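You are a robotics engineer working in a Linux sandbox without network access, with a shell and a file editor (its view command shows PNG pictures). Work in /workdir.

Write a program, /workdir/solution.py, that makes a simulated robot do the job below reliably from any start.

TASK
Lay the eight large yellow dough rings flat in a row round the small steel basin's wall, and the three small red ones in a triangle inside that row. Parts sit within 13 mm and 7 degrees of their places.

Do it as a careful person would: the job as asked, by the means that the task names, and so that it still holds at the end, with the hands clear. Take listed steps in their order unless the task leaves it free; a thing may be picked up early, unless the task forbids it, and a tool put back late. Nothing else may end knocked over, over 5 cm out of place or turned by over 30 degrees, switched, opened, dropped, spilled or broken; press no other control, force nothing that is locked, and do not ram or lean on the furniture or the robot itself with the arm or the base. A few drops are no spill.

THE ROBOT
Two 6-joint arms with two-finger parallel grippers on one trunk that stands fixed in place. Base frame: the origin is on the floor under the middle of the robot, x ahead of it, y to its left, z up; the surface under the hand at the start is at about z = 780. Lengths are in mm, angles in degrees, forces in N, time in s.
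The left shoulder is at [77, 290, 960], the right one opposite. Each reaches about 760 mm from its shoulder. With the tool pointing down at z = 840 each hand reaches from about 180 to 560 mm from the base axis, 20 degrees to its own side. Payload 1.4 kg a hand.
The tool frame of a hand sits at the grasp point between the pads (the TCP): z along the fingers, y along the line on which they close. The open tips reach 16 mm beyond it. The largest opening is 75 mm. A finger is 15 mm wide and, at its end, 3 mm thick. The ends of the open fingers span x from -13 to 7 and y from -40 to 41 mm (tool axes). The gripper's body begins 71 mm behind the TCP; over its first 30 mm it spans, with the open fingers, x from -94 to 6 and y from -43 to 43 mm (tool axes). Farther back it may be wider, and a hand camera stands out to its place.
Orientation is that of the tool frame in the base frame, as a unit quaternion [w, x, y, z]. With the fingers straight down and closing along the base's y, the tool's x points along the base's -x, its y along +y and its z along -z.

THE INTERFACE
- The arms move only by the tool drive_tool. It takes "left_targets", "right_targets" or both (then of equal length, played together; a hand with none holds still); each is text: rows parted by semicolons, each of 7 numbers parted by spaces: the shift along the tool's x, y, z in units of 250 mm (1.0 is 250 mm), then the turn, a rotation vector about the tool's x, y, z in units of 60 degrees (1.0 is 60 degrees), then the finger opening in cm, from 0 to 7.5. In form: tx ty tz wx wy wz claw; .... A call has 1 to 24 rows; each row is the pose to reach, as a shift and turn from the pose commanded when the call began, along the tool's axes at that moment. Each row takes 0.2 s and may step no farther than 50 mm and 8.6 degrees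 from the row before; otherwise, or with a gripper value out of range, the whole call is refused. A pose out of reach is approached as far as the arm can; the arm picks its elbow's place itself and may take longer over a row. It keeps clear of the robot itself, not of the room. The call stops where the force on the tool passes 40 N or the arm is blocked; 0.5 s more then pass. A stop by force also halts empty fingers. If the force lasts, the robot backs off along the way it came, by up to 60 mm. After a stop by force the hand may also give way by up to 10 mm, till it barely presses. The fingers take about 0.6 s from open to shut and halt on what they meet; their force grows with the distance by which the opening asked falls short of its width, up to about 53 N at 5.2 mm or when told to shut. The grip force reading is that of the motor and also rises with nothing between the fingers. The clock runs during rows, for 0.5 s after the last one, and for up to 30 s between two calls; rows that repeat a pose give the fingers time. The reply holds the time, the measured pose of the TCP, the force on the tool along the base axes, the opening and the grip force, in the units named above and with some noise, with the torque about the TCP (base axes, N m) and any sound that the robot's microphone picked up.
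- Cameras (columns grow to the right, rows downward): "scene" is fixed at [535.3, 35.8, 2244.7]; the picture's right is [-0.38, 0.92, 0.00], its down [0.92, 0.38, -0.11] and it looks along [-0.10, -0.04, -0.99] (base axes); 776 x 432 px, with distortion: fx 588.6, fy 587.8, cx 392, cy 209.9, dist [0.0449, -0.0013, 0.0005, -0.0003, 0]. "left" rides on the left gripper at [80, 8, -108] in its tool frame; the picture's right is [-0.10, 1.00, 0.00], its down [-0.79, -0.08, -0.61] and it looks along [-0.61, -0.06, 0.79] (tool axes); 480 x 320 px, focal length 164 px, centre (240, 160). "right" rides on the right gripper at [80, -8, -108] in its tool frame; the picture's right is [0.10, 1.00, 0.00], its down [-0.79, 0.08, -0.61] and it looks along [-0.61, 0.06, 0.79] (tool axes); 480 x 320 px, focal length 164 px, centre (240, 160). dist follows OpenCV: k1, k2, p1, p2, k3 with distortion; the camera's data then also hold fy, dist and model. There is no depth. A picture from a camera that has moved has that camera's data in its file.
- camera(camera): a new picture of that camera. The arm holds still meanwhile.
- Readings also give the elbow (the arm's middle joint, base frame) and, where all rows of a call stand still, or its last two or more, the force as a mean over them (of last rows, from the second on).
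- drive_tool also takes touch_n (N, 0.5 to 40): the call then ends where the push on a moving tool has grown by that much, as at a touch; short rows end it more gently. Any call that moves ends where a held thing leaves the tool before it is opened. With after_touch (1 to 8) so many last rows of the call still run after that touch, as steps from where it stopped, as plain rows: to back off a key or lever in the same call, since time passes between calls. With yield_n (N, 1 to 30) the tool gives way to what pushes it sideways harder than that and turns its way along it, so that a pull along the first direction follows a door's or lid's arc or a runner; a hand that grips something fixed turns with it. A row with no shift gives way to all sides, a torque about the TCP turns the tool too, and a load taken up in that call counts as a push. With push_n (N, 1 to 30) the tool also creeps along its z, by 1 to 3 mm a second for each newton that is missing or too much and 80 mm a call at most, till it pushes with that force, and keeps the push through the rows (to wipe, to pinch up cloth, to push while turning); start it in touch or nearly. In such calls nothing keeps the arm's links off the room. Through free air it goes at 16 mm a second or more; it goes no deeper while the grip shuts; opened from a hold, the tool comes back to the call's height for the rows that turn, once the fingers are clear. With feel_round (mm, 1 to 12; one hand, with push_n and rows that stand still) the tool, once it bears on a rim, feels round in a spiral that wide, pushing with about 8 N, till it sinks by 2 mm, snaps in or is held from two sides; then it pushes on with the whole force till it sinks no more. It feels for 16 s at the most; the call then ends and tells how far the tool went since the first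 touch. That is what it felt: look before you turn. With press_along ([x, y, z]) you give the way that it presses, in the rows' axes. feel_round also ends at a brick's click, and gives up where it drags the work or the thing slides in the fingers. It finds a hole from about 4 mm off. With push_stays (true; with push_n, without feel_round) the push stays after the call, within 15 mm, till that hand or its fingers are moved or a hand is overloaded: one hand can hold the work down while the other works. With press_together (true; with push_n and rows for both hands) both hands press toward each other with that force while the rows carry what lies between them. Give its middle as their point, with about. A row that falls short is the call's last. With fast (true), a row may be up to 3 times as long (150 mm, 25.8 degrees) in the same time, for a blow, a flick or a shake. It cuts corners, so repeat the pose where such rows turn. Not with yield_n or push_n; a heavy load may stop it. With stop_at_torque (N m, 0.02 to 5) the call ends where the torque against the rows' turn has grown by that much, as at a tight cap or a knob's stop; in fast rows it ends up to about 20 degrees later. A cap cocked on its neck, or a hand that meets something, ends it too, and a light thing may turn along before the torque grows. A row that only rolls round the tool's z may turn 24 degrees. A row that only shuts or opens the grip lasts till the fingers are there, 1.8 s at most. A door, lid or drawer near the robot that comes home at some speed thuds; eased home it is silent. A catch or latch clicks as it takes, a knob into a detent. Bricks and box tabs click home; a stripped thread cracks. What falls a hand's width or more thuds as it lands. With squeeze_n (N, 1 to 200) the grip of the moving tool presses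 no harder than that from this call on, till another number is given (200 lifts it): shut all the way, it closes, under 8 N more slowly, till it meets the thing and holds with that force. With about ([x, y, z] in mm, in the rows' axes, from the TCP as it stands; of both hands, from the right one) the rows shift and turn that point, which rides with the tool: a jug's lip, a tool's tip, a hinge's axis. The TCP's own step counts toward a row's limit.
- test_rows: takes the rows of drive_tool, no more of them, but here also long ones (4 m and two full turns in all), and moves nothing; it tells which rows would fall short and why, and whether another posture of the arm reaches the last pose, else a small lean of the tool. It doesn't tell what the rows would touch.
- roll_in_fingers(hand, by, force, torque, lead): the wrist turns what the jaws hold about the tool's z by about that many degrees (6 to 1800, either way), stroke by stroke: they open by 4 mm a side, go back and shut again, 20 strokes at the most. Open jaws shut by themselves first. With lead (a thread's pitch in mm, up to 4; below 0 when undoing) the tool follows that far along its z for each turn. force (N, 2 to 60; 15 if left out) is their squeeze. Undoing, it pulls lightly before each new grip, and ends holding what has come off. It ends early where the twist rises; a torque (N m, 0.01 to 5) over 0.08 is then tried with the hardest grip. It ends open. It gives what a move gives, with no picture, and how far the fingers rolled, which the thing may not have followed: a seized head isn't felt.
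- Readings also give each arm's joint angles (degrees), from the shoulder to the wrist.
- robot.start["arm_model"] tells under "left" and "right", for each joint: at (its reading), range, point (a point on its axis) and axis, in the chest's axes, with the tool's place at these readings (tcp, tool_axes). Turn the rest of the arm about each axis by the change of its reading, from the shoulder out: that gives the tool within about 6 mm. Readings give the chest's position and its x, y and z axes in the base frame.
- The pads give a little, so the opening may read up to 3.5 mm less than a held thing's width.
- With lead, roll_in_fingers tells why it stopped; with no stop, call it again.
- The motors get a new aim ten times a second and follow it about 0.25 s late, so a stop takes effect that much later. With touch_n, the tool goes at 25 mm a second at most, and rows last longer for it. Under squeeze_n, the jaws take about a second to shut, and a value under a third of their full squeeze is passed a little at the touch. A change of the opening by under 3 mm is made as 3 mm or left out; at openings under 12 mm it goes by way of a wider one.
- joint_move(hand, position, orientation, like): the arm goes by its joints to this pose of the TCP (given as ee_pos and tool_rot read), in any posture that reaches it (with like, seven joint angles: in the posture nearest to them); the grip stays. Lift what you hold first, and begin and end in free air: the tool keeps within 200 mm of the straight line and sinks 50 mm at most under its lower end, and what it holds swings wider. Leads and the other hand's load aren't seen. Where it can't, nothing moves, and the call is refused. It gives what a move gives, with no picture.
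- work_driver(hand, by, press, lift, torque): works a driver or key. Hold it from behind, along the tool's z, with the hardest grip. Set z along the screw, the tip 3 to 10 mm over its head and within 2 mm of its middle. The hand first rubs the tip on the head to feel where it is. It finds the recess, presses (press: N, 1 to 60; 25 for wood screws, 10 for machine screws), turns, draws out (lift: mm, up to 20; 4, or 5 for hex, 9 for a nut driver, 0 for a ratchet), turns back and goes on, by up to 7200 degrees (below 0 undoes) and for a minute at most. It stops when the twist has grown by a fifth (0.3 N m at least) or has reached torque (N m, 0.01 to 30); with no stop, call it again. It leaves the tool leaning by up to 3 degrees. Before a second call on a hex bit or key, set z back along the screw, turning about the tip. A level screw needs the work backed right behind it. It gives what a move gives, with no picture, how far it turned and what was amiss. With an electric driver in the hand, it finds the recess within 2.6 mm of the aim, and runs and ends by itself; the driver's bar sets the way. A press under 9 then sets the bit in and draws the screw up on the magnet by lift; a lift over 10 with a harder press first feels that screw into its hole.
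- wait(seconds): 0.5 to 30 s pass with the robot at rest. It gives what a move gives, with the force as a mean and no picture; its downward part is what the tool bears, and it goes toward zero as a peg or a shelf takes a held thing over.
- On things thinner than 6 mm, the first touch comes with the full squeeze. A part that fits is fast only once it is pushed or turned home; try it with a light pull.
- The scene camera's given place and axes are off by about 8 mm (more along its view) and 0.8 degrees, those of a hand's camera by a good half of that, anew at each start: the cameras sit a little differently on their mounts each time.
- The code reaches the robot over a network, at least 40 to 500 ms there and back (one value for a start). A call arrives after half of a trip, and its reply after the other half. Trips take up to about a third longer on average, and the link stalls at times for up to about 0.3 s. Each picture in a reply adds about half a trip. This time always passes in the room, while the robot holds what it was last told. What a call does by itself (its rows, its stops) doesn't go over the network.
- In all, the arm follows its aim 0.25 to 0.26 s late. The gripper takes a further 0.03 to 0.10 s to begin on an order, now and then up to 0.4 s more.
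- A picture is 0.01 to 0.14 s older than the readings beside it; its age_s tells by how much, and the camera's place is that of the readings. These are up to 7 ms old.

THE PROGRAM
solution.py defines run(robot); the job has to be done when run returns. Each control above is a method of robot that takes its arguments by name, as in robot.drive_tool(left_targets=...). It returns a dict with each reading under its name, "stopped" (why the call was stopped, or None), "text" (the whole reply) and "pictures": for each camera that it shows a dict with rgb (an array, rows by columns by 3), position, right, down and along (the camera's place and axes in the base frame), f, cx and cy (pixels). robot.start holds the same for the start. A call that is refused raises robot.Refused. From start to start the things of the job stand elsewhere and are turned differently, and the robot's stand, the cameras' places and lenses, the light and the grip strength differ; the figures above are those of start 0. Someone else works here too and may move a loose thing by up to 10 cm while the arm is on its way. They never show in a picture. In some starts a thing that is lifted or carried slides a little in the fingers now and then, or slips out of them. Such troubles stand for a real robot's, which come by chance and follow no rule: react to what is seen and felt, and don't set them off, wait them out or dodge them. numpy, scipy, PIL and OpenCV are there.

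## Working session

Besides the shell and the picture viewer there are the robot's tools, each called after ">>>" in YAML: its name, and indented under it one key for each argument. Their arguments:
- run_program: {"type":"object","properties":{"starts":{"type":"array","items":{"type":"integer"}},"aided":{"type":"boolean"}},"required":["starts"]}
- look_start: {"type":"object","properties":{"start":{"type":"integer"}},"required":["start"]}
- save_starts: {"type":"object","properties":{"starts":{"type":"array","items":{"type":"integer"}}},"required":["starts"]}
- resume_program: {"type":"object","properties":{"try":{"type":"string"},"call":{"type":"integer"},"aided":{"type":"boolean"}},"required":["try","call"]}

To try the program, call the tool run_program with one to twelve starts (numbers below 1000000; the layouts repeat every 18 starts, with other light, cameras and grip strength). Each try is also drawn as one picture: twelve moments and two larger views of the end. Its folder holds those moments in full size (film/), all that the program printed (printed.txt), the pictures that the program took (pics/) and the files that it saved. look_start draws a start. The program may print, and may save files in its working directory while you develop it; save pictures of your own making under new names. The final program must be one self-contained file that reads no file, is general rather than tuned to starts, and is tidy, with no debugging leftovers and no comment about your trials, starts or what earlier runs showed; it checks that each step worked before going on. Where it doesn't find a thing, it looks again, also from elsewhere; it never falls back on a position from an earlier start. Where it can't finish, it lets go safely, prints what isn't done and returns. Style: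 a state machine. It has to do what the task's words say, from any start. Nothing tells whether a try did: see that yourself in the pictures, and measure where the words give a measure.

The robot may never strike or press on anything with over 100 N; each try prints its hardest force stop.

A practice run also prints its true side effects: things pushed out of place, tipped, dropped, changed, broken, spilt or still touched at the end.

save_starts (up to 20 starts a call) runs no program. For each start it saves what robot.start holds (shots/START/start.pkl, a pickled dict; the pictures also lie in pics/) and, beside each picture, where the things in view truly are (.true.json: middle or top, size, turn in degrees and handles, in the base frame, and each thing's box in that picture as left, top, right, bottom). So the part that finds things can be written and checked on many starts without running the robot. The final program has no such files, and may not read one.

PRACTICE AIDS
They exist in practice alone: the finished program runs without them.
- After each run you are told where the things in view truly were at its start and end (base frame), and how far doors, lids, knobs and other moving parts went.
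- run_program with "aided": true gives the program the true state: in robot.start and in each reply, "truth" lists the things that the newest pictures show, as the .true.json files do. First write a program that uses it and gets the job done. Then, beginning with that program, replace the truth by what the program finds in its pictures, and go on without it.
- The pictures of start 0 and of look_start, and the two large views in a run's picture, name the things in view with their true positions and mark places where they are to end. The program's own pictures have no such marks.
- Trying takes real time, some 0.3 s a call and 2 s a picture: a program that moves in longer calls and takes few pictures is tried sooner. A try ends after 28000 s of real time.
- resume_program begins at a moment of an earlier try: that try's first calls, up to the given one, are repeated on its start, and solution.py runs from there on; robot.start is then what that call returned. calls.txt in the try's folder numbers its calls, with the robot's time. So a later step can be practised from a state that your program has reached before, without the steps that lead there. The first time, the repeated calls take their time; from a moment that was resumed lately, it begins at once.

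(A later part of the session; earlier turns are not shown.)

```bash
cd /workdir/dev; wc -l p*.py; cat p0_head.py; cat p2_arm.py
```

```text
  157 p0_head.py
  278 p1_vision.py
  347 p2_arm.py
  311 p3_plan.py
  396 p4_job.py
   90 p5_dbg.py
 1579 total
"""Lay eight yellow dough rings round the basin's wall and three red ones inside them.

The job is a state machine that looks afresh before every transfer:

    CALIBRATE -> SURVEY -> DECIDE -> PICK -> PLACE -> SURVEY -> ... -> INSPECT -> FINISH

The scene camera tells what lies where; the hand cameras guide each grasp and each
setting down.  A ring is pinched lightly by its wall.  Where the hand that reaches a ring
does not reach its place, it lays the ring down within reach of the other hand.

Lengths are in mm and angles in degrees, in the base frame unless said otherwise.
"""
from collections import Counter
from contextlib import suppress
from dataclasses import dataclass, field, replace
from enum import Enum

import cv2
import numpy as np
from scipy import ndimage
from scipy.optimize import least_squares
from scipy.spatial.transform import Rotation

# The things of the job.
TABLE_Z = 780.0
BOARD_Z = 792.0
FLOOR_Z = 784.0                               # the basin's floor
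FLOOR_RADIUS = 103.0
RIM_Z, RIM_RADIUS, RIM_TUBE = 815.0, 119.0, 2.5
TUBE = 5.0                                    # radius of the strand of dough
RADIUS = {"yellow": 21.7, "red": 13.7}        # of the circle that the strand follows
COUNT = {"yellow": 8, "red": 3}
PATTERN = {"yellow": 75.0, "red": 25.5}       # from the basin's middle to the rings' middles
WALL_WIDTH = {"yellow": 11.6, "red": 12.8}    # the widest opening at which the pads press on a ring
TOLERANCE = 8.0                               # a ring farther than this from its place is laid anew

# The hand, in its tool frame.
FINGER = np.array([                           # sections: z, least x, greatest x, thickness
    [16, -2.5, 3.5, 3], [11, -5, 4.5, 3.3], [5, -7.5, 5.5, 3.8], [-2, -10, 6.5, 4.5],
    [-11, -14, 7, 5.5], [-22, -20, 7, 7.5], [-37, -32, 7, 15], [-52, -45, 7, 24]])
FINGERTIP = np.array([3.5, 1.7, 16.0])        # the corner that the camera sees; y from the pad
PINCH_X = -1.0                                # where the pads meet a ring
BODY = ((-94, 7), (-43, 43), (-110, -71))
WRIST = ((-90, 0), (-45, 45), (-200, -150))
CAMERA = ((62, 98), (-23, 23), (-125, -92))

UP = np.array([0.0, 0.0, 1.0])
DOWNWARD = np.diag([-1.0, 1.0, -1.0])         # the tool's axes with the fingers straight down


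# ---------------------------------------------------------------------------- geometry

def norm(v):
    return np.linalg.norm(v, axis=-1)


def unit(v):
    return v / np.maximum(norm(v), 1e-9)[..., None]


def turn(vector):
    """The rotation matrices of rotation vectors (radians)."""
    return Rotation.from_rotvec(np.array(vector, float)).as_matrix()


def turn_vector(matrix):
    return Rotation.from_matrix(matrix).as_rotvec()


def about(axis, degrees):
    """Rotations by the given angles about axis 0, 1 or 2."""
    return turn(np.multiply.outer(np.radians(degrees), np.eye(3)[axis]))


def heading(degrees):
    """Level unit vectors."""
    a = np.radians(degrees)
    return np.stack([np.cos(a), np.sin(a), np.zeros_like(a)], -1)


def bearing(v):
    return np.degrees(np.arctan2(v[..., 1], v[..., 0]))


def angle_between(a, b):
    return np.degrees(np.arccos(np.clip(np.sum(a * b, -1), -1, 1)))


def apart(a, b):
    """The level distance between points."""
    return norm((a - b)[..., :2])


def at_height(point, z):
    return np.array([point[0], point[1], z])


def spokes(normal, count):
    """Unit vectors spread evenly round a normal."""
    first = unit(np.cross(normal, [0.6, 0.8, 0.0]))
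    a = np.arange(count) * 2 * np.pi / count
    return np.outer(np.cos(a), first) + np.outer(np.sin(a), np.cross(normal, first))


def corners(box):
    return np.stack(np.meshgrid(*box), -1).reshape(-1, 3).astype(float)


def finger(opening, side):
    """Points on the edges of one finger (side -1 or 1): four for each section."""
    return np.array([[(x, side * (opening / 2 + y), z) for x in (low, high) for y in (0, thick)]
                     for z, low, high, thick in FINGER])


def shrink(vector, by):
    """What is left of a vector beyond a dead zone."""
    return unit(vector) * max(norm(vector) - by, 0)


def excess(value, scale):
    """A cost that grows as the square of a positive value."""
    return (np.maximum(value, 0) / scale) ** 2


@dataclass(eq=False)
class Ring:
    kind: str
    centre: np.ndarray
    normal: np.ndarray = field(default_factory=UP.copy)
    quality: float = 0.0                      # the share of its visible outline that was found
    sightings: list = field(default_factory=list)     # (view, centre in that view)
    examined: bool = False                    # a hand camera has measured how it lies
    faulty: bool = False                      # it rests on another ring or on the wall
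    tries: int = 0

    @property
    def radius(self):
        return RADIUS[self.kind]

    @property
    def tilt(self):
        return float(angle_between(self.normal, UP))

    def carried(self, position, rotation):
        """From the frame of a tool at this pose to the base frame."""
        return Ring(self.kind, position + rotation @ self.centre, rotation @ self.normal)

    def in_tool(self, position, rotation):
        return self.carried(-position @ rotation, rotation.T)

    def distance(self, points):
        """From points to the ring's surface."""
        d = points - self.centre
        along = d @ self.normal
        across = np.sqrt(np.maximum(np.sum(d * d, -1) - along ** 2, 0))
        return np.hypot(across - self.radius, along) - TUBE



# ---------------------------------------------------------------------------- the arms

JOINTS = [0, 1, 3, 4, 5, 6]                   # of the seven readings; the third is a dummy
ELBOW, ROLL = 2, 5
TRAVEL_Z = 842.0                              # fingertips and rings pass over the basin from here up
FELT, FIRM = 0.4, 2.6                         # N: the least squeeze that tells of a ring; enough to lift it
GRIP_STIFFNESS = 10.0                         # N for each mm that the opening asked falls short


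class Stopped(Exception):
    """The robot ended a move early."""


class Slipping(Stopped):
    """The robot took the held thing for lost; a light grip may set that off, too."""


def posture(azimuth, pitch, yaw, roll):
    """The tool's axes for the angles of the arm's plane and of the wrist."""
    return about(2, azimuth) @ about(1, pitch) @ about(0, yaw) @ about(2, roll) @ DOWNWARD


def wrist_angles(azimuth, rotation):
    """The inverse of posture: pitch, yaw and roll."""
    m = about(2, -azimuth) @ rotation @ DOWNWARD
    return np.degrees([np.arctan2(m[..., 0, 2], m[..., 2, 2]), -np.arcsin(np.clip(m[..., 1, 2], -1, 1)),
                       np.arctan2(m[..., 1, 0], m[..., 1, 1])])


def phasor(degrees):
    return np.exp(1j * np.radians(degrees))


class Kinematics:
    """An arm that swings about the vertical, pitches thrice, yaws and rolls.

    Points in the arm's plane are complex numbers: height + 1j * distance from the base.
    """

    def __init__(self, start, side):
        model = start["arm_model"][side]
        chest, origin = np.array(start["chest axes"]), np.array(start["chest position"])
        points = np.array(model["point"])[JOINTS] @ chest + origin
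        axes = np.array(model["axis"])[JOINTS] @ chest
        tool = Rotation.from_matrix((np.array(model["tool_axes"]) @ chest).T).as_matrix()
        wrist = points[5] + axes[5] * ((points[4] - points[5]) @ axes[5])
        outward = unit(np.cross(axes[1], UP))
        self.base = at_height(points[0], 0.0)
        self.wrist = (wrist - np.array(model["tcp"]) @ chest - origin) @ tool
        chain = (np.vstack([points[1:4], wrist]) - self.base) @ (UP + 1j * outward)
        upper, fore, link = np.diff(chain)
        pitch, yaw, roll = wrist_angles(bearing(outward), tool)
        self.shoulder, self.upper, self.fore = chain[0], abs(upper), abs(fore)
        self.link = link / phasor(pitch)
        # The angles of the plane, the links and the wrist are gearing @ joints + zero.
        self.gearing = np.diag(np.sign([axes[0] @ UP, 1, 1, 1, axes[4] @ outward, axes[5] @ UP]))
        self.gearing[[2, 3, 3], [1, 1, 2]] = 1
        angles = np.r_[bearing(outward), np.angle([upper, fore], deg=True), pitch, yaw, roll]
        self.zero = angles - self.gearing @ np.array(model["at"])[JOINTS]
        self.limits = np.array(model["range"])[JOINTS].T
        self.limits[0, ELBOW] = self.zero[1] - self.zero[2] + 7       # just short of straight

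    def forward(self, joints):
        azimuth, upper, fore, pitch, yaw, roll = (joints @ self.gearing.T + self.zero).T
        rotation = posture(azimuth, pitch, yaw, roll)
        wrist = self.shoulder + self.upper * phasor(upper) + self.fore * phasor(fore) + self.link * phasor(pitch)
        place = self.base + heading(azimuth) * wrist.imag[..., None] + UP * wrist.real[..., None]
        return place - rotation @ self.wrist, rotation

    def inverse(self, position, rotation):
        """The joints for tool poses; out of reach, the elbow comes out straight."""
        wrist = position + rotation @ self.wrist - self.base
        azimuth = bearing(wrist)
        pitch, yaw, roll = wrist_angles(azimuth, rotation)
        span = wrist[..., 2] + 1j * norm(wrist[..., :2]) - self.shoulder - self.link * phasor(pitch)
        cosine = (abs(span) ** 2 - self.upper ** 2 - self.fore ** 2) / (2 * self.upper * self.fore)
        bend = np.degrees(np.arccos(np.clip(cosine, -1, 1)))
        upper = np.angle(span / (self.upper + self.fore * phasor(bend)), deg=True)
        return self.joints_for(np.stack([azimuth, upper, upper + bend, pitch, yaw, roll], -1))

    def joints_for(self, angles):
        return (angles - self.zero) @ np.linalg.inv(self.gearing).T

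    def margins(self, joints):
        return np.minimum(joints - self.limits[0], self.limits[1] - joints)

    def between(self, first, last):
        """Joints that ease the tool from one pose to another, straight in height and radius."""
        (start, end), turns = self.forward(np.array([first, last]))
        angle = max(np.degrees(norm(turn_vector(turns[0].T @ turns[1]))), abs(last - first)[[0, ROLL]].max())
        count = int(np.ceil(max(norm(end - start) / 26, angle / 5))) + 1
        part = 0.5 - 0.5 * np.cos(np.pi * np.arange(1, count + 1) / count)
        plain = first + np.outer(part, last - first)
        ends = np.array([(bearing(p - self.base), apart(p, self.base), p[2]) for p in (start, end)])
        azimuth, radius, height = (ends[0] + np.outer(part, ends[1] - ends[0])).T
        places = self.base + heading(azimuth) * radius[:, None] + np.outer(height, UP)
        exact = self.inverse(places, self.forward(plain)[1])
        return np.where((self.margins(exact) > 0).all(1)[:, None], exact, plain)


class Arm:
    """An arm with its hand and camera, corrected for joint friction and for crooked readings."""
    FRICTION = np.array([0.38, 1.45, 0.85, 1.1, 0.85, 0.75])  # by how much a moving motor trails its aim
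    PLAY = np.array([0.2, 0.06, 0.04, 0.08, 0.1, 0.05])       # and its link trails the motor
    SPREAD = np.array([2.5, 2.5, 2.5, 2.5, 2.5, 3.0, 25.0, 25.0, 4.0])    # of offsets and shift

    def __init__(self, robot, side):
        self.robot, self.side = robot, side
        self.kinematics = Kinematics(robot.start, side)
        self.aim = self.motors(robot.start)   # the joints of the commanded pose
        self.read(robot.start)
        self.opening = self.width
        self.lag = np.outer([-1, 1], self.FRICTION + self.PLAY)   # going down, going up
        self.offsets, self.shift = np.zeros(6), np.zeros(3)       # from the readings to the table
        self.landmarks = []                   # (joints, point in the camera's frame, on the table)
        view = View(robot.start["pictures"][side])
        position, rotation = self.pose()
        self.mount = self.given_mount = (view.position - position) @ rotation
        self.mount_axes = rotation.T @ view.axes
        self.parked = False
        self.held = None                      # the ring in the fingers, in the tool frame

    # Poses

    def motors(self, reply):
        rotation = Rotation.from_quat(np.roll(reply[self.side + "_tool_rot"], -1)).as_matrix()
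        return self.kinematics.inverse(np.array(reply[self.side + "_ee_pos"]), rotation)

    def settle(self, motors):
        self.joints = motors - self.PLAY * np.clip((self.aim - motors) / 0.15, -1, 1)

    def read(self, reply):
        motors = self.motors(reply)
        self.settle(motors)
        self.width = reply[self.side + "_gripper_width"]
        self.squeeze = reply[self.side + "_gripper_force"]
        if reply["stopped"]:
            self.aim = motors
            raise (Slipping if "left the tool" in reply["stopped"] else Stopped)(reply["stopped"])

    def pose(self):
        position, rotation = self.kinematics.forward(self.joints + self.offsets)
        return position + self.shift, rotation

    def solve(self, position, rotation):
        return self.kinematics.inverse(position - self.shift, rotation) - self.offsets

    def strain(self, position, rotation):
        """A cost for poses near the end of the arm's reach; infinite for those beyond it."""
        margins = self.kinematics.margins(self.solve(position, rotation))
        cost = excess([10, 10, 24, 10, 10, 10] - margins, np.array([5, 5, 12, 5, 5, 8])).sum(-1)
        return np.where((margins > [4, 4, 9, 3, 4, 4]).all(-1), cost, np.inf)

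    def overhang(self, rotation):
        """How far the fingertips, or the ring that they hold, reach below the TCP."""
        lows = [(finger(self.opening, side)[0] @ rotation[2]).min() for side in (-1, 1)]
        if self.held:
            ring = self.held.carried(np.zeros(3), rotation)
            lows.append(ring.centre[2] - ring.radius * norm(ring.normal[:2]) - TUBE)
        return -min(lows)

    def laying(self, place, rotation):
        """Where the TCP is when the held ring is set down with its middle at a place."""
        return at_height(place - rotation @ self.held.centre, place[2] - TUBE + self.overhang(rotation))

    def tucked(self, azimuth):
        """Joints with the hand drawn in high above the table."""
        return self.kinematics.joints_for(np.array([azimuth, 8.0, 84.0, 0.0, 0.0, 0.0]))

    def azimuth(self, joints):
        return (self.kinematics.gearing @ joints + self.kinematics.zero)[0]

    # Moves

    def drive(self, aims, openings):
        for i in range(0, len(aims), 24):
            origin, frame = self.kinematics.forward(self.aim)
            positions, rotations = self.kinematics.forward(np.array(aims[i:i + 24]))
            rows = np.column_stack([(positions - origin) @ frame / 250,
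                                    np.degrees(turn_vector(frame.T @ rotations)) / 60,
                                    np.array(openings[i:i + 24]) / 10])
            text = "; ".join(" ".join(f"{value:.6f}" for value in row) for row in rows)
            reply = self.robot.drive_tool(**{self.side + "_targets": text})
            self.aim, self.opening = aims[i:i + 24][-1], openings[i:i + 24][-1]
            self.read(reply)

    def follow(self, goals, learn=False):
        """Move through the goals (joints), and go on after a slip while the fingers feel the ring."""
        for _ in range(5):
            try:
                return self.lead(goals, learn)
            except Slipping:
                if self.held and self.squeeze < FELT:
                    raise
        raise Stopped("the ring keeps slipping")

    def lead(self, goals, learn):
        """Lead each joint along the way by as much as it trails."""
        path = [self.joints]
        for goal in goals:
            path.extend(self.kinematics.between(path[-1], goal))
        aims, reached, way = [self.aim], self.joints, np.zeros(6, int)
        for joints in path[1:]:
            moving = abs(joints - reached) > 0.08
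            new_way = np.where(moving, np.sign(joints - reached), way).astype(int)
            lag = np.where(new_way > 0, self.lag[1], self.lag[0])
            if (new_way != way).any() and not way.all():      # take up the slack before setting off
                aims.append(np.where(new_way != way, reached + lag, aims[-1]))
            aims.append(np.where(moving, joints + lag, aims[-1]))
            reached, way = np.where(moving, joints, reached), new_way
        rows = []
        for first, last in zip(aims, aims[1:]):
            (start, end), turns = self.kinematics.forward(np.array([first, last]))
            angle = np.degrees(norm(turn_vector(turns[0].T @ turns[1])))
            count = int(max(norm(end - start) / 46, angle / 8)) + 1
            rows.extend(np.linspace(first, last, count + 1)[1:])
        rows += [rows[-1]] * 2
        self.drive(rows, [self.opening] * len(rows))
        if learn:
            missed = np.clip(reached - self.joints, -0.7, 0.7)
            self.lag += 0.45 * missed * np.array([way < 0, way > 0])

    def travel(self, position, rotation):
        """Go to a pose at travelling height, from another such pose or from the parking place."""
        goal = self.solve(position, rotation)
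        goals = [self.tucked(self.azimuth(goal)), goal] if self.parked else [goal]
        self.parked = False
        self.follow(np.clip(goals, *self.kinematics.limits))

    def hover(self, position, rotation):
        self.travel(at_height(position, TRAVEL_Z + self.overhang(rotation)), rotation)

    def step(self, position, rotation, touching=False):
        """Make a short move; returns what it is off by."""
        self.follow([np.clip(self.solve(position, rotation), *self.kinematics.limits)], learn=not touching)
        return self.pose()[0] - position

    def mend(self, position, rotation, tolerance):
        """Step to a pose, up to three times, while the hand is farther from it than tolerance."""
        for _ in range(3):
            if norm(self.pose()[0] - position) > tolerance:
                self.step(position, rotation)

    def rise(self, along_tool=0.0):
        """Draw back along the fingers by so much, then go straight up to travelling height."""
        position, rotation = self.pose()
        back = position - along_tool * rotation[:, 2]
        top = at_height(back, max(back[2], TRAVEL_Z + self.overhang(rotation)))
        goals = [self.solve(p, rotation) for p in ([back, top] if along_tool else [top])]
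        self.follow(np.clip(goals, *self.kinematics.limits))

    def park(self):
        """Swing out of the scene camera's view; the move by joints also sets the commanded pose anew."""
        if self.parked:
            return
        self.follow([self.tucked(self.azimuth(self.joints))])
        goal = self.tucked(75.0 * np.sign(self.kinematics.base[1]))
        position, rotation = self.kinematics.forward(goal)
        reply = self.robot.joint_move(hand=self.side, position=position.tolist(),
                                      orientation=np.roll(Rotation.from_matrix(rotation).as_quat(), 1).tolist(),
                                      like=np.insert(goal, 2, 0.0).tolist())
        self.aim = goal
        self.read(reply)
        self.parked = True

    # The fingers

    def open(self, *openings):
        self.drive([self.aim] * len(openings), openings)

    def pinch(self, widest):
        """Close step by step till the fingers press lightly; they make small steps only from wider open."""
        openings = [widest]
        while openings[-1] > 8.5:
            with suppress(Slipping):
                self.open(*openings)
            if self.squeeze > FIRM:
                return True
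            closer = min(openings[-1] - 0.2, self.width - self.squeeze / GRIP_STIFFNESS - 0.7)
            openings = [closer + 7.5, closer]
        return False

    # The camera

    def look(self):
        """A picture, posed in the table's frame, with the hand itself masked."""
        view = View(self.robot.camera(camera=self.side)["pictures"][self.side])
        rotation = view.axes @ self.mount_axes.T
        self.settle(self.kinematics.inverse(view.position - rotation @ self.given_mount, rotation))
        position, rotation = self.pose()
        view.position, view.axes = position + rotation @ self.mount, rotation @ self.mount_axes
        parts = [corners(((-30, 9), np.array([-1, 1]) * max(48, self.width / 2 + 28), (-100, -66)))]
        for side in (-1, 1):
            parts += [finger(self.width, side)[:6], finger(self.width, side)[5:]]
        for part in parts:
            view.hide(position + part.reshape(-1, 3) @ rotation.T)
        return view

    def mount_error(self, wide, narrow):
        """From two pictures with the fingers wide and nearly shut: how far off the camera is, or None."""
        position, rotation = self.pose()
        matrix, pull = np.eye(3) / 400, np.zeros(3)
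        sights = []
        for side in (-1, 1):
            tip = position + rotation @ ((FINGERTIP + (0, 37.5, 0)) * (1, side, 1))
            ray = find_fingertip(wide, narrow, tip)
            if ray is None:
                return None
            across = np.eye(3) - np.outer(ray, ray)
            matrix, pull = matrix + across, pull + across @ (tip - wide.position)
            sights.append((across, tip - wide.position))
        error = np.linalg.solve(matrix, pull)
        misfit = max(norm(across @ (error - offset)) for across, offset in sights)
        return error @ rotation if misfit < 1.0 and norm(error) < 15 else None

    def note(self, view, seen, place):
        """Remember that what the view shows at seen lies at place on the table."""
        self.landmarks.append((self.joints, (seen - view.position) @ view.axes, place.copy()))

    def anchor(self, view, seen, place, trust):
        """Shift the arm's frame, till the next refit, so that seen comes to lie at place.

        How far off a thing is shows only in its size; of that, the part trust is believed.
        """
        ray = seen - view.position
        shift = place - seen - ray * (1 - trust) * (place - seen)[2] / ray[2]
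        self.shift, view.position = self.shift + shift, view.position + shift

    def refit(self):
        """Fit the joints' offsets and the shift to all landmarks."""
        if not self.landmarks:
            return
        joints, seen, places = map(np.array, zip(*self.landmarks))
        rays, distances = unit(seen), norm(seen)[:, None]
        sideways, lengthways = 1.5 + distances / 300, 1 + distances ** 2 / 10000

        def misfits(x):
            position, rotation = self.kinematics.forward(joints + x[:6])
            in_tool = np.einsum("ni,nij->nj", places - position - x[6:], rotation)
            error = (in_tool - self.mount) @ self.mount_axes - seen
            along = np.sum(error * rays, 1)[:, None] * rays
            return np.r_[((error - along) / sideways + along / lengthways).ravel(), x / self.SPREAD]

        fit = least_squares(misfits, np.r_[self.offsets, self.shift], loss="soft_l1", x_scale=self.SPREAD)
        self.offsets, self.shift = fit.x[:6], fit.x[6:]
```

```bash
cd /workdir/dev; cat p4_job.py; cat p5_dbg.py; cat build.sh
```

```text
# ---------------------------------------------------------------------------- the job

State = Enum("State", "SURVEY CALIBRATE SEARCH DECIDE APPROACH GRASP CARRY LAY INSPECT RECOVER FINISH DONE")
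MOST_VISITS = {State.SURVEY: 70, State.CARRY: 80, State.INSPECT: 70, State.RECOVER: 20}
MOST_TRIES = 8                                # for each ring
LOW = 14.0                                    # the last look is taken from so far above


def match(seen, known):
    """Pair the things that a hand camera shows with known ones, allowing for a common shift."""
    pairs = [(a, b) for a in seen for b in known if a.kind == b.kind and apart(a.centre, b.centre) < 90]
    if not pairs:
        return []
    shifts = np.array([b.centre - a.centre for a, b in pairs])
    agree = apart(shifts[:, None], shifts) < 15
    best = np.argmax(agree.sum(1) - norm(shifts) / 40)
    return [pair for pair, fits in zip(pairs, agree[best]) if fits]


class Job:
    """The state machine: each state is a method that returns the next state."""

    def __init__(self, robot):
        self.robot = robot
        self.arms = [Arm(robot, side) for side in ("left", "right")]
        self.table = None
        self.transfer = None                  # the one under way
        self.gripped = None                   # its ring in the tool frame, as it was pinched
        self.rotation = self.target = None    # how and where its ring is to be set down
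        self.tried_places = []
        self.searched = set()
        self.calibrated = self.verified = False

    def run(self):
        state, visits = State.SURVEY, Counter()
        while state is not State.DONE:
            visits[state] += 1
            if visits[state] > MOST_VISITS.get(state, np.inf):
                state = State.FINISH
            dbg("==", state.name)  #DBG
            try:
                state = getattr(self, state.name.lower())()
            except (Stopped, self.robot.Refused) as reason:
                print(f"{state.name.lower()} was cut short: {reason}")
                state = State.RECOVER

    # Finding things

    def survey(self):
        """With both arms out of the way, see what lies where."""
        for arm in self.arms:
            arm.park()
            arm.refit()
        for _ in range(3):
            view = View(self.robot.camera(camera="scene")["pictures"]["scene"])
            basin = find_basin(view, Grid(*WORKSPACE), (30, 30, 1.5))
            if basin is not None:
                break
        else:
            basin = self.seek_basin()
        if basin is None:
            print("The basin is nowhere to be seen.")
            self.table = None
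            return State.FINISH
        table = Table(view, at_height(basin, RIM_Z))
        if self.table:
            table.inherit(self.table)
        self.table = table
        dbg_table(table)  #DBG
        return State.DECIDE if self.calibrated else State.CALIBRATE

    def sweep(self):
        """Hand camera pictures of all the table within reach, each with a grid for its middle."""
        for arm in self.arms:
            inward = -np.sign(arm.kinematics.base[1])
            for azimuth, radius in ((35, 380), (30, 560), (0, 540), (0, 350), (-25, 380)):
                point = at_height(arm.kinematics.base + radius * heading(inward * azimuth), TABLE_Z)
                pose = viewpoint(arm, self.table, point, 0.0)
                if pose:
                    arm.travel(*pose)
                    yield arm.look(), Grid(point - 200, point + 200)
            arm.park()

    def seek_basin(self):
        basins = (find_basin(view, grid, (30, 30, 5)) for view, grid in self.sweep())
        return next((basin for basin in basins if basin is not None), None)

    def search(self):
        """Look with the hand cameras for rings that the scene camera doesn't show."""
        table = self.table
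        for view, grid in self.sweep():
            for ring in find_rings(view, grid, table.resting, (30, 30, 8), 30.0):
                near = any(other.kind == ring.kind and apart(other.centre, ring.centre) < 15 for other in table.rings)
                if table.lacks(ring.kind) and not near:
                    table.seat(ring, ring.normal)
                    table.rings.append(replace(ring, sightings=[]))
            if not any(map(table.lacks, COUNT)):
                break
        return State.SURVEY

    def calibrate(self):
        """Learn how each arm's readings and camera sit in the scene camera's frame."""
        table = self.table
        known = table.rings + [Ring("steel", table.basin)]
        for arm in self.arms:
            own = [ring.centre for ring in table.rings if ring.centre[1] * arm.kinematics.base[1] > 0]
            middle = np.mean(own, 0) if own else at_height(arm.kinematics.base + (380, 0, 0), BOARD_Z)
            errors = []
            for point, roll in ((table.basin, 0), (middle, -60), (middle, 60), ((middle + table.basin) / 2, 0)):
                pose = viewpoint(arm, table, point, roll)
                if not pose:
                    continue
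                arm.open(75.0, 75.0)
                arm.travel(*pose)
                view, grid = arm.look(), Grid(point - 230, point + 230)
                arm.open(12.0, 12.0)
                errors.append(arm.mount_error(view, arm.look()))
                seen = find_rings(view, grid, table.resting, (30, 30, 30), 15.0)
                rim = find_basin(view, grid, (30, 30, 30))
                pairs = match(seen + ([] if rim is None else [Ring("steel", rim)]), known)
                for a, b in pairs:
                    arm.note(view, a.centre, b.centre)
                arm.refit()
                dbg(arm.side, "seen", len(seen), "rim", rim, "pairs", len(pairs), "mount", errors[-1], "offsets", arm.offsets, arm.shift)  #DBG
                dbg("   ", [np.round(a.centre - b.centre, 1).tolist() for a, b in pairs])  #DBG
            errors = [error for error in errors if error is not None]
            if errors:
                arm.mount = arm.mount + np.median(errors, 0)
            arm.park()
        self.calibrated = True
        return State.SURVEY

    # Choosing

    def decide(self):
        """Choose the next transfer: the yellow row first, and rings astray in the basin before others."""
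        table = self.table
        for kind in COUNT:
            places = table.free_places(kind)
            loose = [ring for ring in table.rings
                     if ring.kind == kind and not table.is_placed(ring) and ring.tries < MOST_TRIES]
            strays = [ring for ring in loose if table.holds(ring.centre)]
            outside = [ring for ring in loose if ring not in strays]
            choices = [([ring], place) for ring in strays for place in places + [None]]
            choices += [(outside, place) for place in places if outside]
            for rings, place in choices:
                if place is None or table.roomiest(kind, place, rings[0])[1] > -3:
                    self.transfer = plan_transfer(self.arms, table, rings, place)
                    if self.transfer:
                        dbg_transfer(self.transfer, place)  #DBG
                        return State.APPROACH
            if places and table.lacks(kind) and kind not in self.searched:
                self.searched.add(kind)
                return State.SEARCH
            if places and loose and self.make_room(kind, places[0]):
                return State.DECIDE
        self.transfer = None
        return State.FINISH if self.verified else State.INSPECT

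    def make_room(self, kind, place):
        """Mark the placed ring that crowds a place most for laying anew; tells whether there is one."""
        gaps = self.table.gaps(kind, place)[1:]
        crowding = [(gap, ring) for gap, ring in zip(gaps, self.table.rings)
                    if gap < 0 and self.table.is_placed(ring) and ring.tries < MOST_TRIES]
        if crowding:
            min(crowding, key=lambda entry: entry[0])[1].faulty = True
        return bool(crowding)

    # Picking up

    def approach(self):
        """Hover over the ring and see how it lies; plan anew where that is not as was thought."""
        arm, ring = self.transfer.arm, self.transfer.ring
        ring.tries += 1
        arm.open(APPROACH_OPENING)
        for _ in range(4):
            grip, normal, height = self.transfer.grip, ring.normal, ring.centre[2]
            arm.hover(grip.position, grip.rotation)
            view = arm.look()
            seen = locate_ring(view, ring, 15.0, (10, 10, 5))
            dbg_seen("hover", arm, ring, seen)  #DBG
            if seen is None:
                self.table.rings.remove(ring)
                break
            self.table.seat(ring, seen.normal)
            arm.note(view, seen.centre, ring.centre)
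            arm.anchor(view, seen.centre, ring.centre, 0.7)
            ring.sightings = [(view, ring.centre)] + seen.sightings[1:]
            if angle_between(normal, ring.normal) < 5 and abs(height - ring.centre[2]) < 2:
                return State.GRASP
            self.transfer = plan_transfer([arm], self.table, [ring], self.transfer.place)
            if not self.transfer:
                break
            dbg_transfer(self.transfer, None)  #DBG
        return State.SURVEY

    def grasp(self):
        """Lower the fingers astride the ring's wall, pinch it and lift it."""
        arm, ring, grip = self.transfer.arm, self.transfer.ring, self.transfer.grip
        axis = grip.rotation[:, 2]
        arm.step(grip.position - LOW * axis, grip.rotation)
        view = arm.look()
        seen = locate_ring(view, ring, 7.5, (5, 5, 3), 8.0)
        dbg_seen("low", arm, ring, seen)  #DBG
        if seen:
            arm.anchor(view, seen.centre, ring.centre, 0.4)
            arm.mend(grip.position - LOW * axis, grip.rotation, 3.0)
            error = arm.step(grip.position - 4 * axis, grip.rotation, touching=True)
            dbg("  astride", error @ grip.rotation)  #DBG
            if norm(error) < 4.5:             # else a finger stands on something
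                arm.step(grip.position + 2 * axis, grip.rotation, touching=True)
                dbg("  down", (arm.pose()[0] - grip.position) @ grip.rotation)  #DBG
                if arm.pinch(WALL_WIDTH[ring.kind]):
                    dbg("  pinch", arm.opening, arm.width, arm.squeeze)  #DBG
                    arm.held = self.gripped = ring.in_tool(grip.position, grip.rotation)
                    self.table.rings.remove(ring)
                    self.tried_places, self.verified = [], False
                    arm.refit()
                    arm.rise()
                    self.check_hand()
                    return State.CARRY
        arm.open(APPROACH_OPENING)
        arm.rise(LOW)
        return State.SURVEY

    def see_held(self, view):
        """See whether the ring has moved in the fingers; tells whether it is seen or felt there."""
        arm, gripped = self.transfer.arm, self.gripped
        seen = locate_ring(view, gripped.carried(*arm.pose()), 7.5, (4, 4, 3), 6.0)
        dbg_held(arm, gripped, seen)  #DBG
        if seen and seen.quality > 0.65:
            seen = seen.in_tool(*arm.pose())
            shift, ray = seen.centre - gripped.centre, unit(seen.centre - arm.mount)
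            along = ray * (shift @ ray)
            if norm(shift) < 14:              # the pinch itself bends the ring a little
                bend = shrink(np.cross(gripped.normal, seen.normal), np.radians(7))
                arm.held = Ring(seen.kind, gripped.centre + shrink(shift - along, 2) + shrink(along, 5),
                                turn(bend) @ gripped.normal)
                return True
        return arm.squeeze > FELT

    def check_hand(self):
        """Make sure of the ring in the fingers; returns the picture, with that ring masked."""
        arm = self.transfer.arm
        view = arm.look()
        if not self.see_held(view):
            raise Stopped("the ring is not in the fingers")
        ring = arm.held.carried(*arm.pose())
        view.hide(ring.centre + (ring.radius + TUBE) * spokes(ring.normal, 16), 4)
        return view

    # Setting down

    def carry(self):
        """Bring the ring over its place."""
        arm, place = self.transfer.arm, self.transfer.place
        self.rotation = plan_drop(arm, self.table, self.transfer.grip.side, place)
        if self.rotation is not None:
            arm.hover(arm.laying(place, self.rotation), self.rotation)
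            if self.line_up():
                return State.LAY
        return self.divert()

    def line_up(self):
        """Look at the place and its neighbours, and choose the very point; tells whether all is well."""
        arm, place, table = self.transfer.arm, self.transfer.place, self.table
        view = self.check_hand()
        if table.holds(place):
            rim = locate_basin(view, table.basin, 10.0, (6, 6, 3))
            dbg("  rim", None if rim is None else rim - table.basin)  #DBG
            if rim is None or apart(rim, table.basin) > 15:
                return False
            arm.note(view, rim, table.basin)
            arm.anchor(view, rim, table.basin, 0.7)
        seen = find_rings(view, Grid(place - 100, place + 100), table.resting, (6, 6, 1.5), 5.0)
        dbg_neighbours(table, seen)  #DBG
        table.take_in(seen)
        self.target, gap = table.roomiest(arm.held.kind, place)
        dbg("  target", self.target - place, "gap %.1f" % gap)  #DBG
        return gap > -4

    def divert(self):
        """The place can't be used: head for a spare spot on a board instead."""
        transfer, table = self.transfer, self.table
        self.tried_places.append(transfer.place)
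        spots = [spot for spot in table.spare_spots(transfer.ring.kind) if not table.holds(spot)
                 and all(apart(spot, tried) > 30 for tried in self.tried_places)]
        if not spots:
            self.put_back()
            return State.SURVEY
        transfer.place = min(spots, key=lambda spot: apart(spot, transfer.ring.centre))
        transfer.arm.refit()
        return State.CARRY

    def lay(self):
        """Lower the ring, look once more, set it down and let go."""
        arm = self.transfer.arm
        arm.step(arm.laying(self.target, self.rotation) + LOW * UP, self.rotation)
        if not self.line_up():
            arm.rise()
            return self.divert()
        position = arm.laying(self.target, self.rotation)
        arm.mend(position + LOW * UP, self.rotation, 2.5)
        arm.mend(position + UP, self.rotation, 1.4)
        dbg("  laid", arm.pose()[0] - position)  #DBG
        self.table.rings.append(Ring(arm.held.kind, self.target, tries=self.transfer.ring.tries))
        self.let_go(arm)
        return State.INSPECT if self.table.holds(self.target) else State.SURVEY

    def put_back(self):
        """Set the held ring down where it was taken from."""
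        arm, grip = self.transfer.arm, self.transfer.grip
        arm.refit()
        arm.hover(grip.position, grip.rotation)
        arm.step(grip.position + 3 * UP, grip.rotation, touching=True)
        self.let_go(arm)

    @staticmethod
    def let_go(arm):
        arm.held = None
        arm.open(RELEASE_OPENING)
        arm.rise(LOW)

    # Checking

    def basin_views(self, arm):
        """Pictures of the basin: from where the hand is, if it is there, then from two sides."""
        if not arm.parked:
            yield arm.look()
        for roll in (-50, 50):
            pose = viewpoint(arm, self.table, at_height(self.table.basin, FLOOR_Z), roll)
            if pose:
                arm.travel(*pose)
                yield arm.look()

    def inspect(self):
        """Check that the ring just laid and its neighbours lie flat; at the end, that all do."""
        table = self.table
        if self.transfer:
            arm, middle, radius = self.transfer.arm, self.target, 30
        else:
            arm = min(self.arms, key=lambda arm: apart(arm.kinematics.base, table.basin))
            middle, radius, self.verified = table.basin, RIM_RADIUS, True
        rings = [ring for ring in table.rings if apart(ring.centre, middle) < radius]
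        seen = {ring: replace(ring, sightings=[]) for ring in rings}
        for count, view in enumerate(self.basin_views(arm)):
            rim = locate_basin(view, table.basin, 10.0, (6, 6, 3))
            if rim is not None:
                arm.anchor(view, rim, table.basin, 0.7)
            for ring in rings:
                seen[ring] = locate_ring(view, seen[ring], 7.5, (5, 5, 3), 20.0) or seen[ring]
                dbg_inspect(table, ring, seen[ring])  #DBG
            if self.transfer and all(ring.sightings and ring.tilt < 5 for ring in seen.values()):
                break
        for ring in rings:
            if not seen[ring].sightings:
                table.rings.remove(ring)
            elif seen[ring].tilt > 6 and table.gaps(ring.kind, seen[ring].centre, ring).min() < 1:
                ring.faulty = True
                table.seat(ring, seen[ring].normal)
        return State.SURVEY

    def recover(self):
        """After a stop: get clear, and go on with the ring if it is still in the fingers."""
        for arm in self.arms:
            if arm.held and self.see_held(arm.look()):
                arm.rise()
                return self.divert()
            if not arm.parked:
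                arm.held = None
                arm.open(max(arm.opening, RELEASE_OPENING))
                arm.rise()
        return State.SURVEY

    def finish(self):
        """Leave the hands empty and clear, and say what is not done."""
        for arm in self.arms:
            try:
                if arm.held:
                    self.put_back()
                arm.park()
            except (Stopped, self.robot.Refused) as reason:
                print(f"The {arm.side} hand could not be brought clear: {reason}")
        missing = {kind: len(self.table.free_places(kind)) if self.table else count for kind, count in COUNT.items()}
        for kind, count in missing.items():
            if count:
                print(f"Not done: {count} of the {COUNT[kind]} {kind} rings are not flat in their places.")
        if not any(missing.values()):
            print("All rings lie in their places." if self.verified else "The last check was not made.")
        return State.DONE


def run(robot):
    Job(robot).run()


# ---- development wrapper
import pickle, time, traceback
np.set_printoptions(precision=1, suppress=True, linewidth=200)
LIMIT = 1000
_L = {"log": [], "truth": {}, "clock": 0.0, "f": None, "t0": time.time()}

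def dbg(*a):
    if _L["f"] is None: _L["f"] = open("dbg.txt", "w")
    if a and a[0] == "==": a = a + ("t=%.0f call=%d" % (_L["clock"], len(_L["log"])),)
    print(*a, file=_L["f"], flush=True)

def _true(kind, point):
    """True ring nearest to a table-frame point; returns it with its centre in the table frame."""
    off = _L.get("off")
    c = [x for x in _L["truth"].get("last", []) if "dough ring" in x["name"] and kind in x["name"]]
    if off is None or not c: return None
    x = min(c, key=lambda x: apart(off(np.array(x["centre"])), point))
    return off(np.array(x["centre"])), x["tilt"]

def dbg_table(t):
    T = _L["truth"].get("last", [])
    s = ""
    b = [x for x in T if "small steel basin" in x["name"]]
    if b:
        b = np.array(b[0]["centre"]); d = at_height(t.basin - b, 0)
        B = np.array([x["centre"] for x in T if "dough ring" in x["name"]]); A = np.array([r.centre for r in t.rings])
        if "off" not in _L:
            D = apart(A[:, None], B + d); j = D.argmin(1); ok = D.min(1) < 25
            za, zb = A[ok, 0] + 1j * A[ok, 1], B[j[ok], 0] + 1j * B[j[ok], 1]
            k = np.linalg.lstsq(np.c_[zb, np.ones(len(zb))], za, rcond=None)[0]
            _L["off"] = lambda p: np.array([(k[0] * (p[0] + 1j * p[1]) + k[1]).real, (k[0] * (p[0] + 1j * p[1]) + k[1]).imag, p[2]])
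            dbg("  scene scale %.4f turn %.2f" % (abs(k[0]), np.angle(k[0], deg=True)))
        s = "basin err %s TRUE " % (t.basin - _L["off"](b))[:2] + " ".join("r%.1f/a%.0f/z%.1f/t%.0f" % (apart(c, b), bearing(c - b), c[2], x["tilt"]) for x in T if "dough ring" in x["name"] for c in [np.array(x["centre"])] if apart(c, b) < 119)
    dbg("  table", t.basin[:2], len(t.rings), "placed", sum(map(t.is_placed, t.rings)), "phase", {k: round(float(v)) for k, v in t.phase.items()}, s)
    dbg("   in basin", " ".join("r%.1f/a%.0f%s" % (apart(r.centre, t.basin), bearing(r.centre - t.basin), "F" * r.faulty) for r in t.rings if t.holds(r.centre)))

def dbg_transfer(t, place):
    a = t.arm; j = a.solve(t.grip.position, t.grip.rotation); w = (a.kinematics.gearing @ j + a.kinematics.zero)[3:]
    dbg("  transfer", a.side, t.ring.kind, t.ring.centre, "tilt %.0f" % t.ring.tilt, "->", t.place, "" if place is None or place is t.place else "RELAY", "cost %.1f" % t.cost, "side", t.grip.side, "wrist", w, "tries", t.ring.tries)

def dbg_seen(tag, arm, ring, seen):
    x = _true(ring.kind, ring.centre)
    dbg(" ", tag, "NONE" if seen is None else "d %s tilt %.0f dir %.0f q %.2f" % (seen.centre - ring.centre, seen.tilt, bearing(seen.normal), seen.quality), "guess tilt %.0f dir %.0f" % (ring.tilt, bearing(ring.normal)), "" if x is None else "true d %s tilt %.0f" % (x[0] - ring.centre, x[1]))

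def dbg_held(arm, g, seen):
    p, R = arm.pose(); h = seen.in_tool(p, R) if seen else None
    x = _true(g.kind, g.carried(p, R).centre)
    dbg("  held", g.centre, np.degrees(np.arcsin(g.normal[:2])), "->", "NONE" if h is None else "d %s %s q %.2f" % (h.centre - g.centre, np.degrees(np.arcsin(h.normal[:2]) - np.arcsin(g.normal[:2])), seen.quality), "sq %.1f w %.1f" % (arm.squeeze, arm.width), "exp tilt %.0f" % g.carried(p, R).tilt, "" if x is None else "true d %s tilt %.0f" % ((x[0] - p) @ R - g.centre, x[1]))

def dbg_neighbours(t, seen):
    out = []
    for r in seen:
        x = _true(r.kind, r.centre); k = t.ring_at(r.kind, r.centre)
        out.append("%s%s q%.1f" % ("NEW" if k is None else "", r.centre - (x[0] if x else k.centre if k else 0), r.quality))
    if out: dbg("  near", *out)

def dbg_inspect(t, ring, seen):
    x = _true(ring.kind, ring.centre); R = _L.get("job").rotation
    dbg("  inspect", ring.kind, "n", len(seen.sightings), "d", seen.centre - ring.centre, "tilt %.1f q %.2f gap %.1f" % (seen.tilt, seen.quality, t.gaps(ring.kind, seen.centre, ring).min()), "" if x is None else "true d %s (tool %s) tilt %.1f" % (x[0] - ring.centre, (x[0] - ring.centre) @ R, x[1]))

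class _Spy:
    def __init__(self, robot):
        self._r, self.start, self.Refused = robot, robot.start, robot.Refused
    def __getattr__(self, name):
        def call(**kw):
            r = getattr(self._r, name)(**kw)
            _L["clock"] = r.get("clock", _L["clock"])
            if r.get("truth"):
                T = r["truth"]; _L["truth"]["last"] = T.get("things", T) if isinstance(T, dict) else T
            _L["log"].append((name, kw, r))
            if name == "drive_tool" and len(_L["log"]) > 1:
                for sd in ("left", "right"):
                    t = kw.get(sd + "_targets")
                    if t and t.count(";") < 2 and float(t.split()[-1]) < 1.4 and "job" in _L and _L["job"].calibrated:
                        dbg("    stroke %.2f -> %.1f / %.1f" % (10 * float(t.split()[-1]), r[sd + "_gripper_width"], r[sd + "_gripper_force"]))
            if _L["clock"] > LIMIT: raise KeyError("dev limit")
            if r.get("stopped"): dbg("  STOPPED", name, r["stopped"])
            return r
        return call

def run(robot):
    try:
        _L["job"] = Job(_Spy(robot)); _L["job"].run()
    except Exception:
        dbg(traceback.format_exc()); print(traceback.format_exc()[-300:])
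    finally:
        print("clock %.0f calls %d real %.0f" % (_L["clock"], len(_L["log"]), time.time() - _L["t0"]))
        pickle.dump((robot.start, _L["log"]), open("log.pkl", "wb"))
#!/bin/bash
cd /workdir/dev
if [ "$1" = final ]; then cat p0_head.py p1_vision.py p2_arm.py p3_plan.py p4_job.py | grep -v '#DBG' > ../solution.py
else cat p0_head.py p1_vision.py p2_arm.py p3_plan.py p4_job.py p5_dbg.py > ../solution.py; fi
python -m py_compile ../solution.py && wc -l ../solution.py
```

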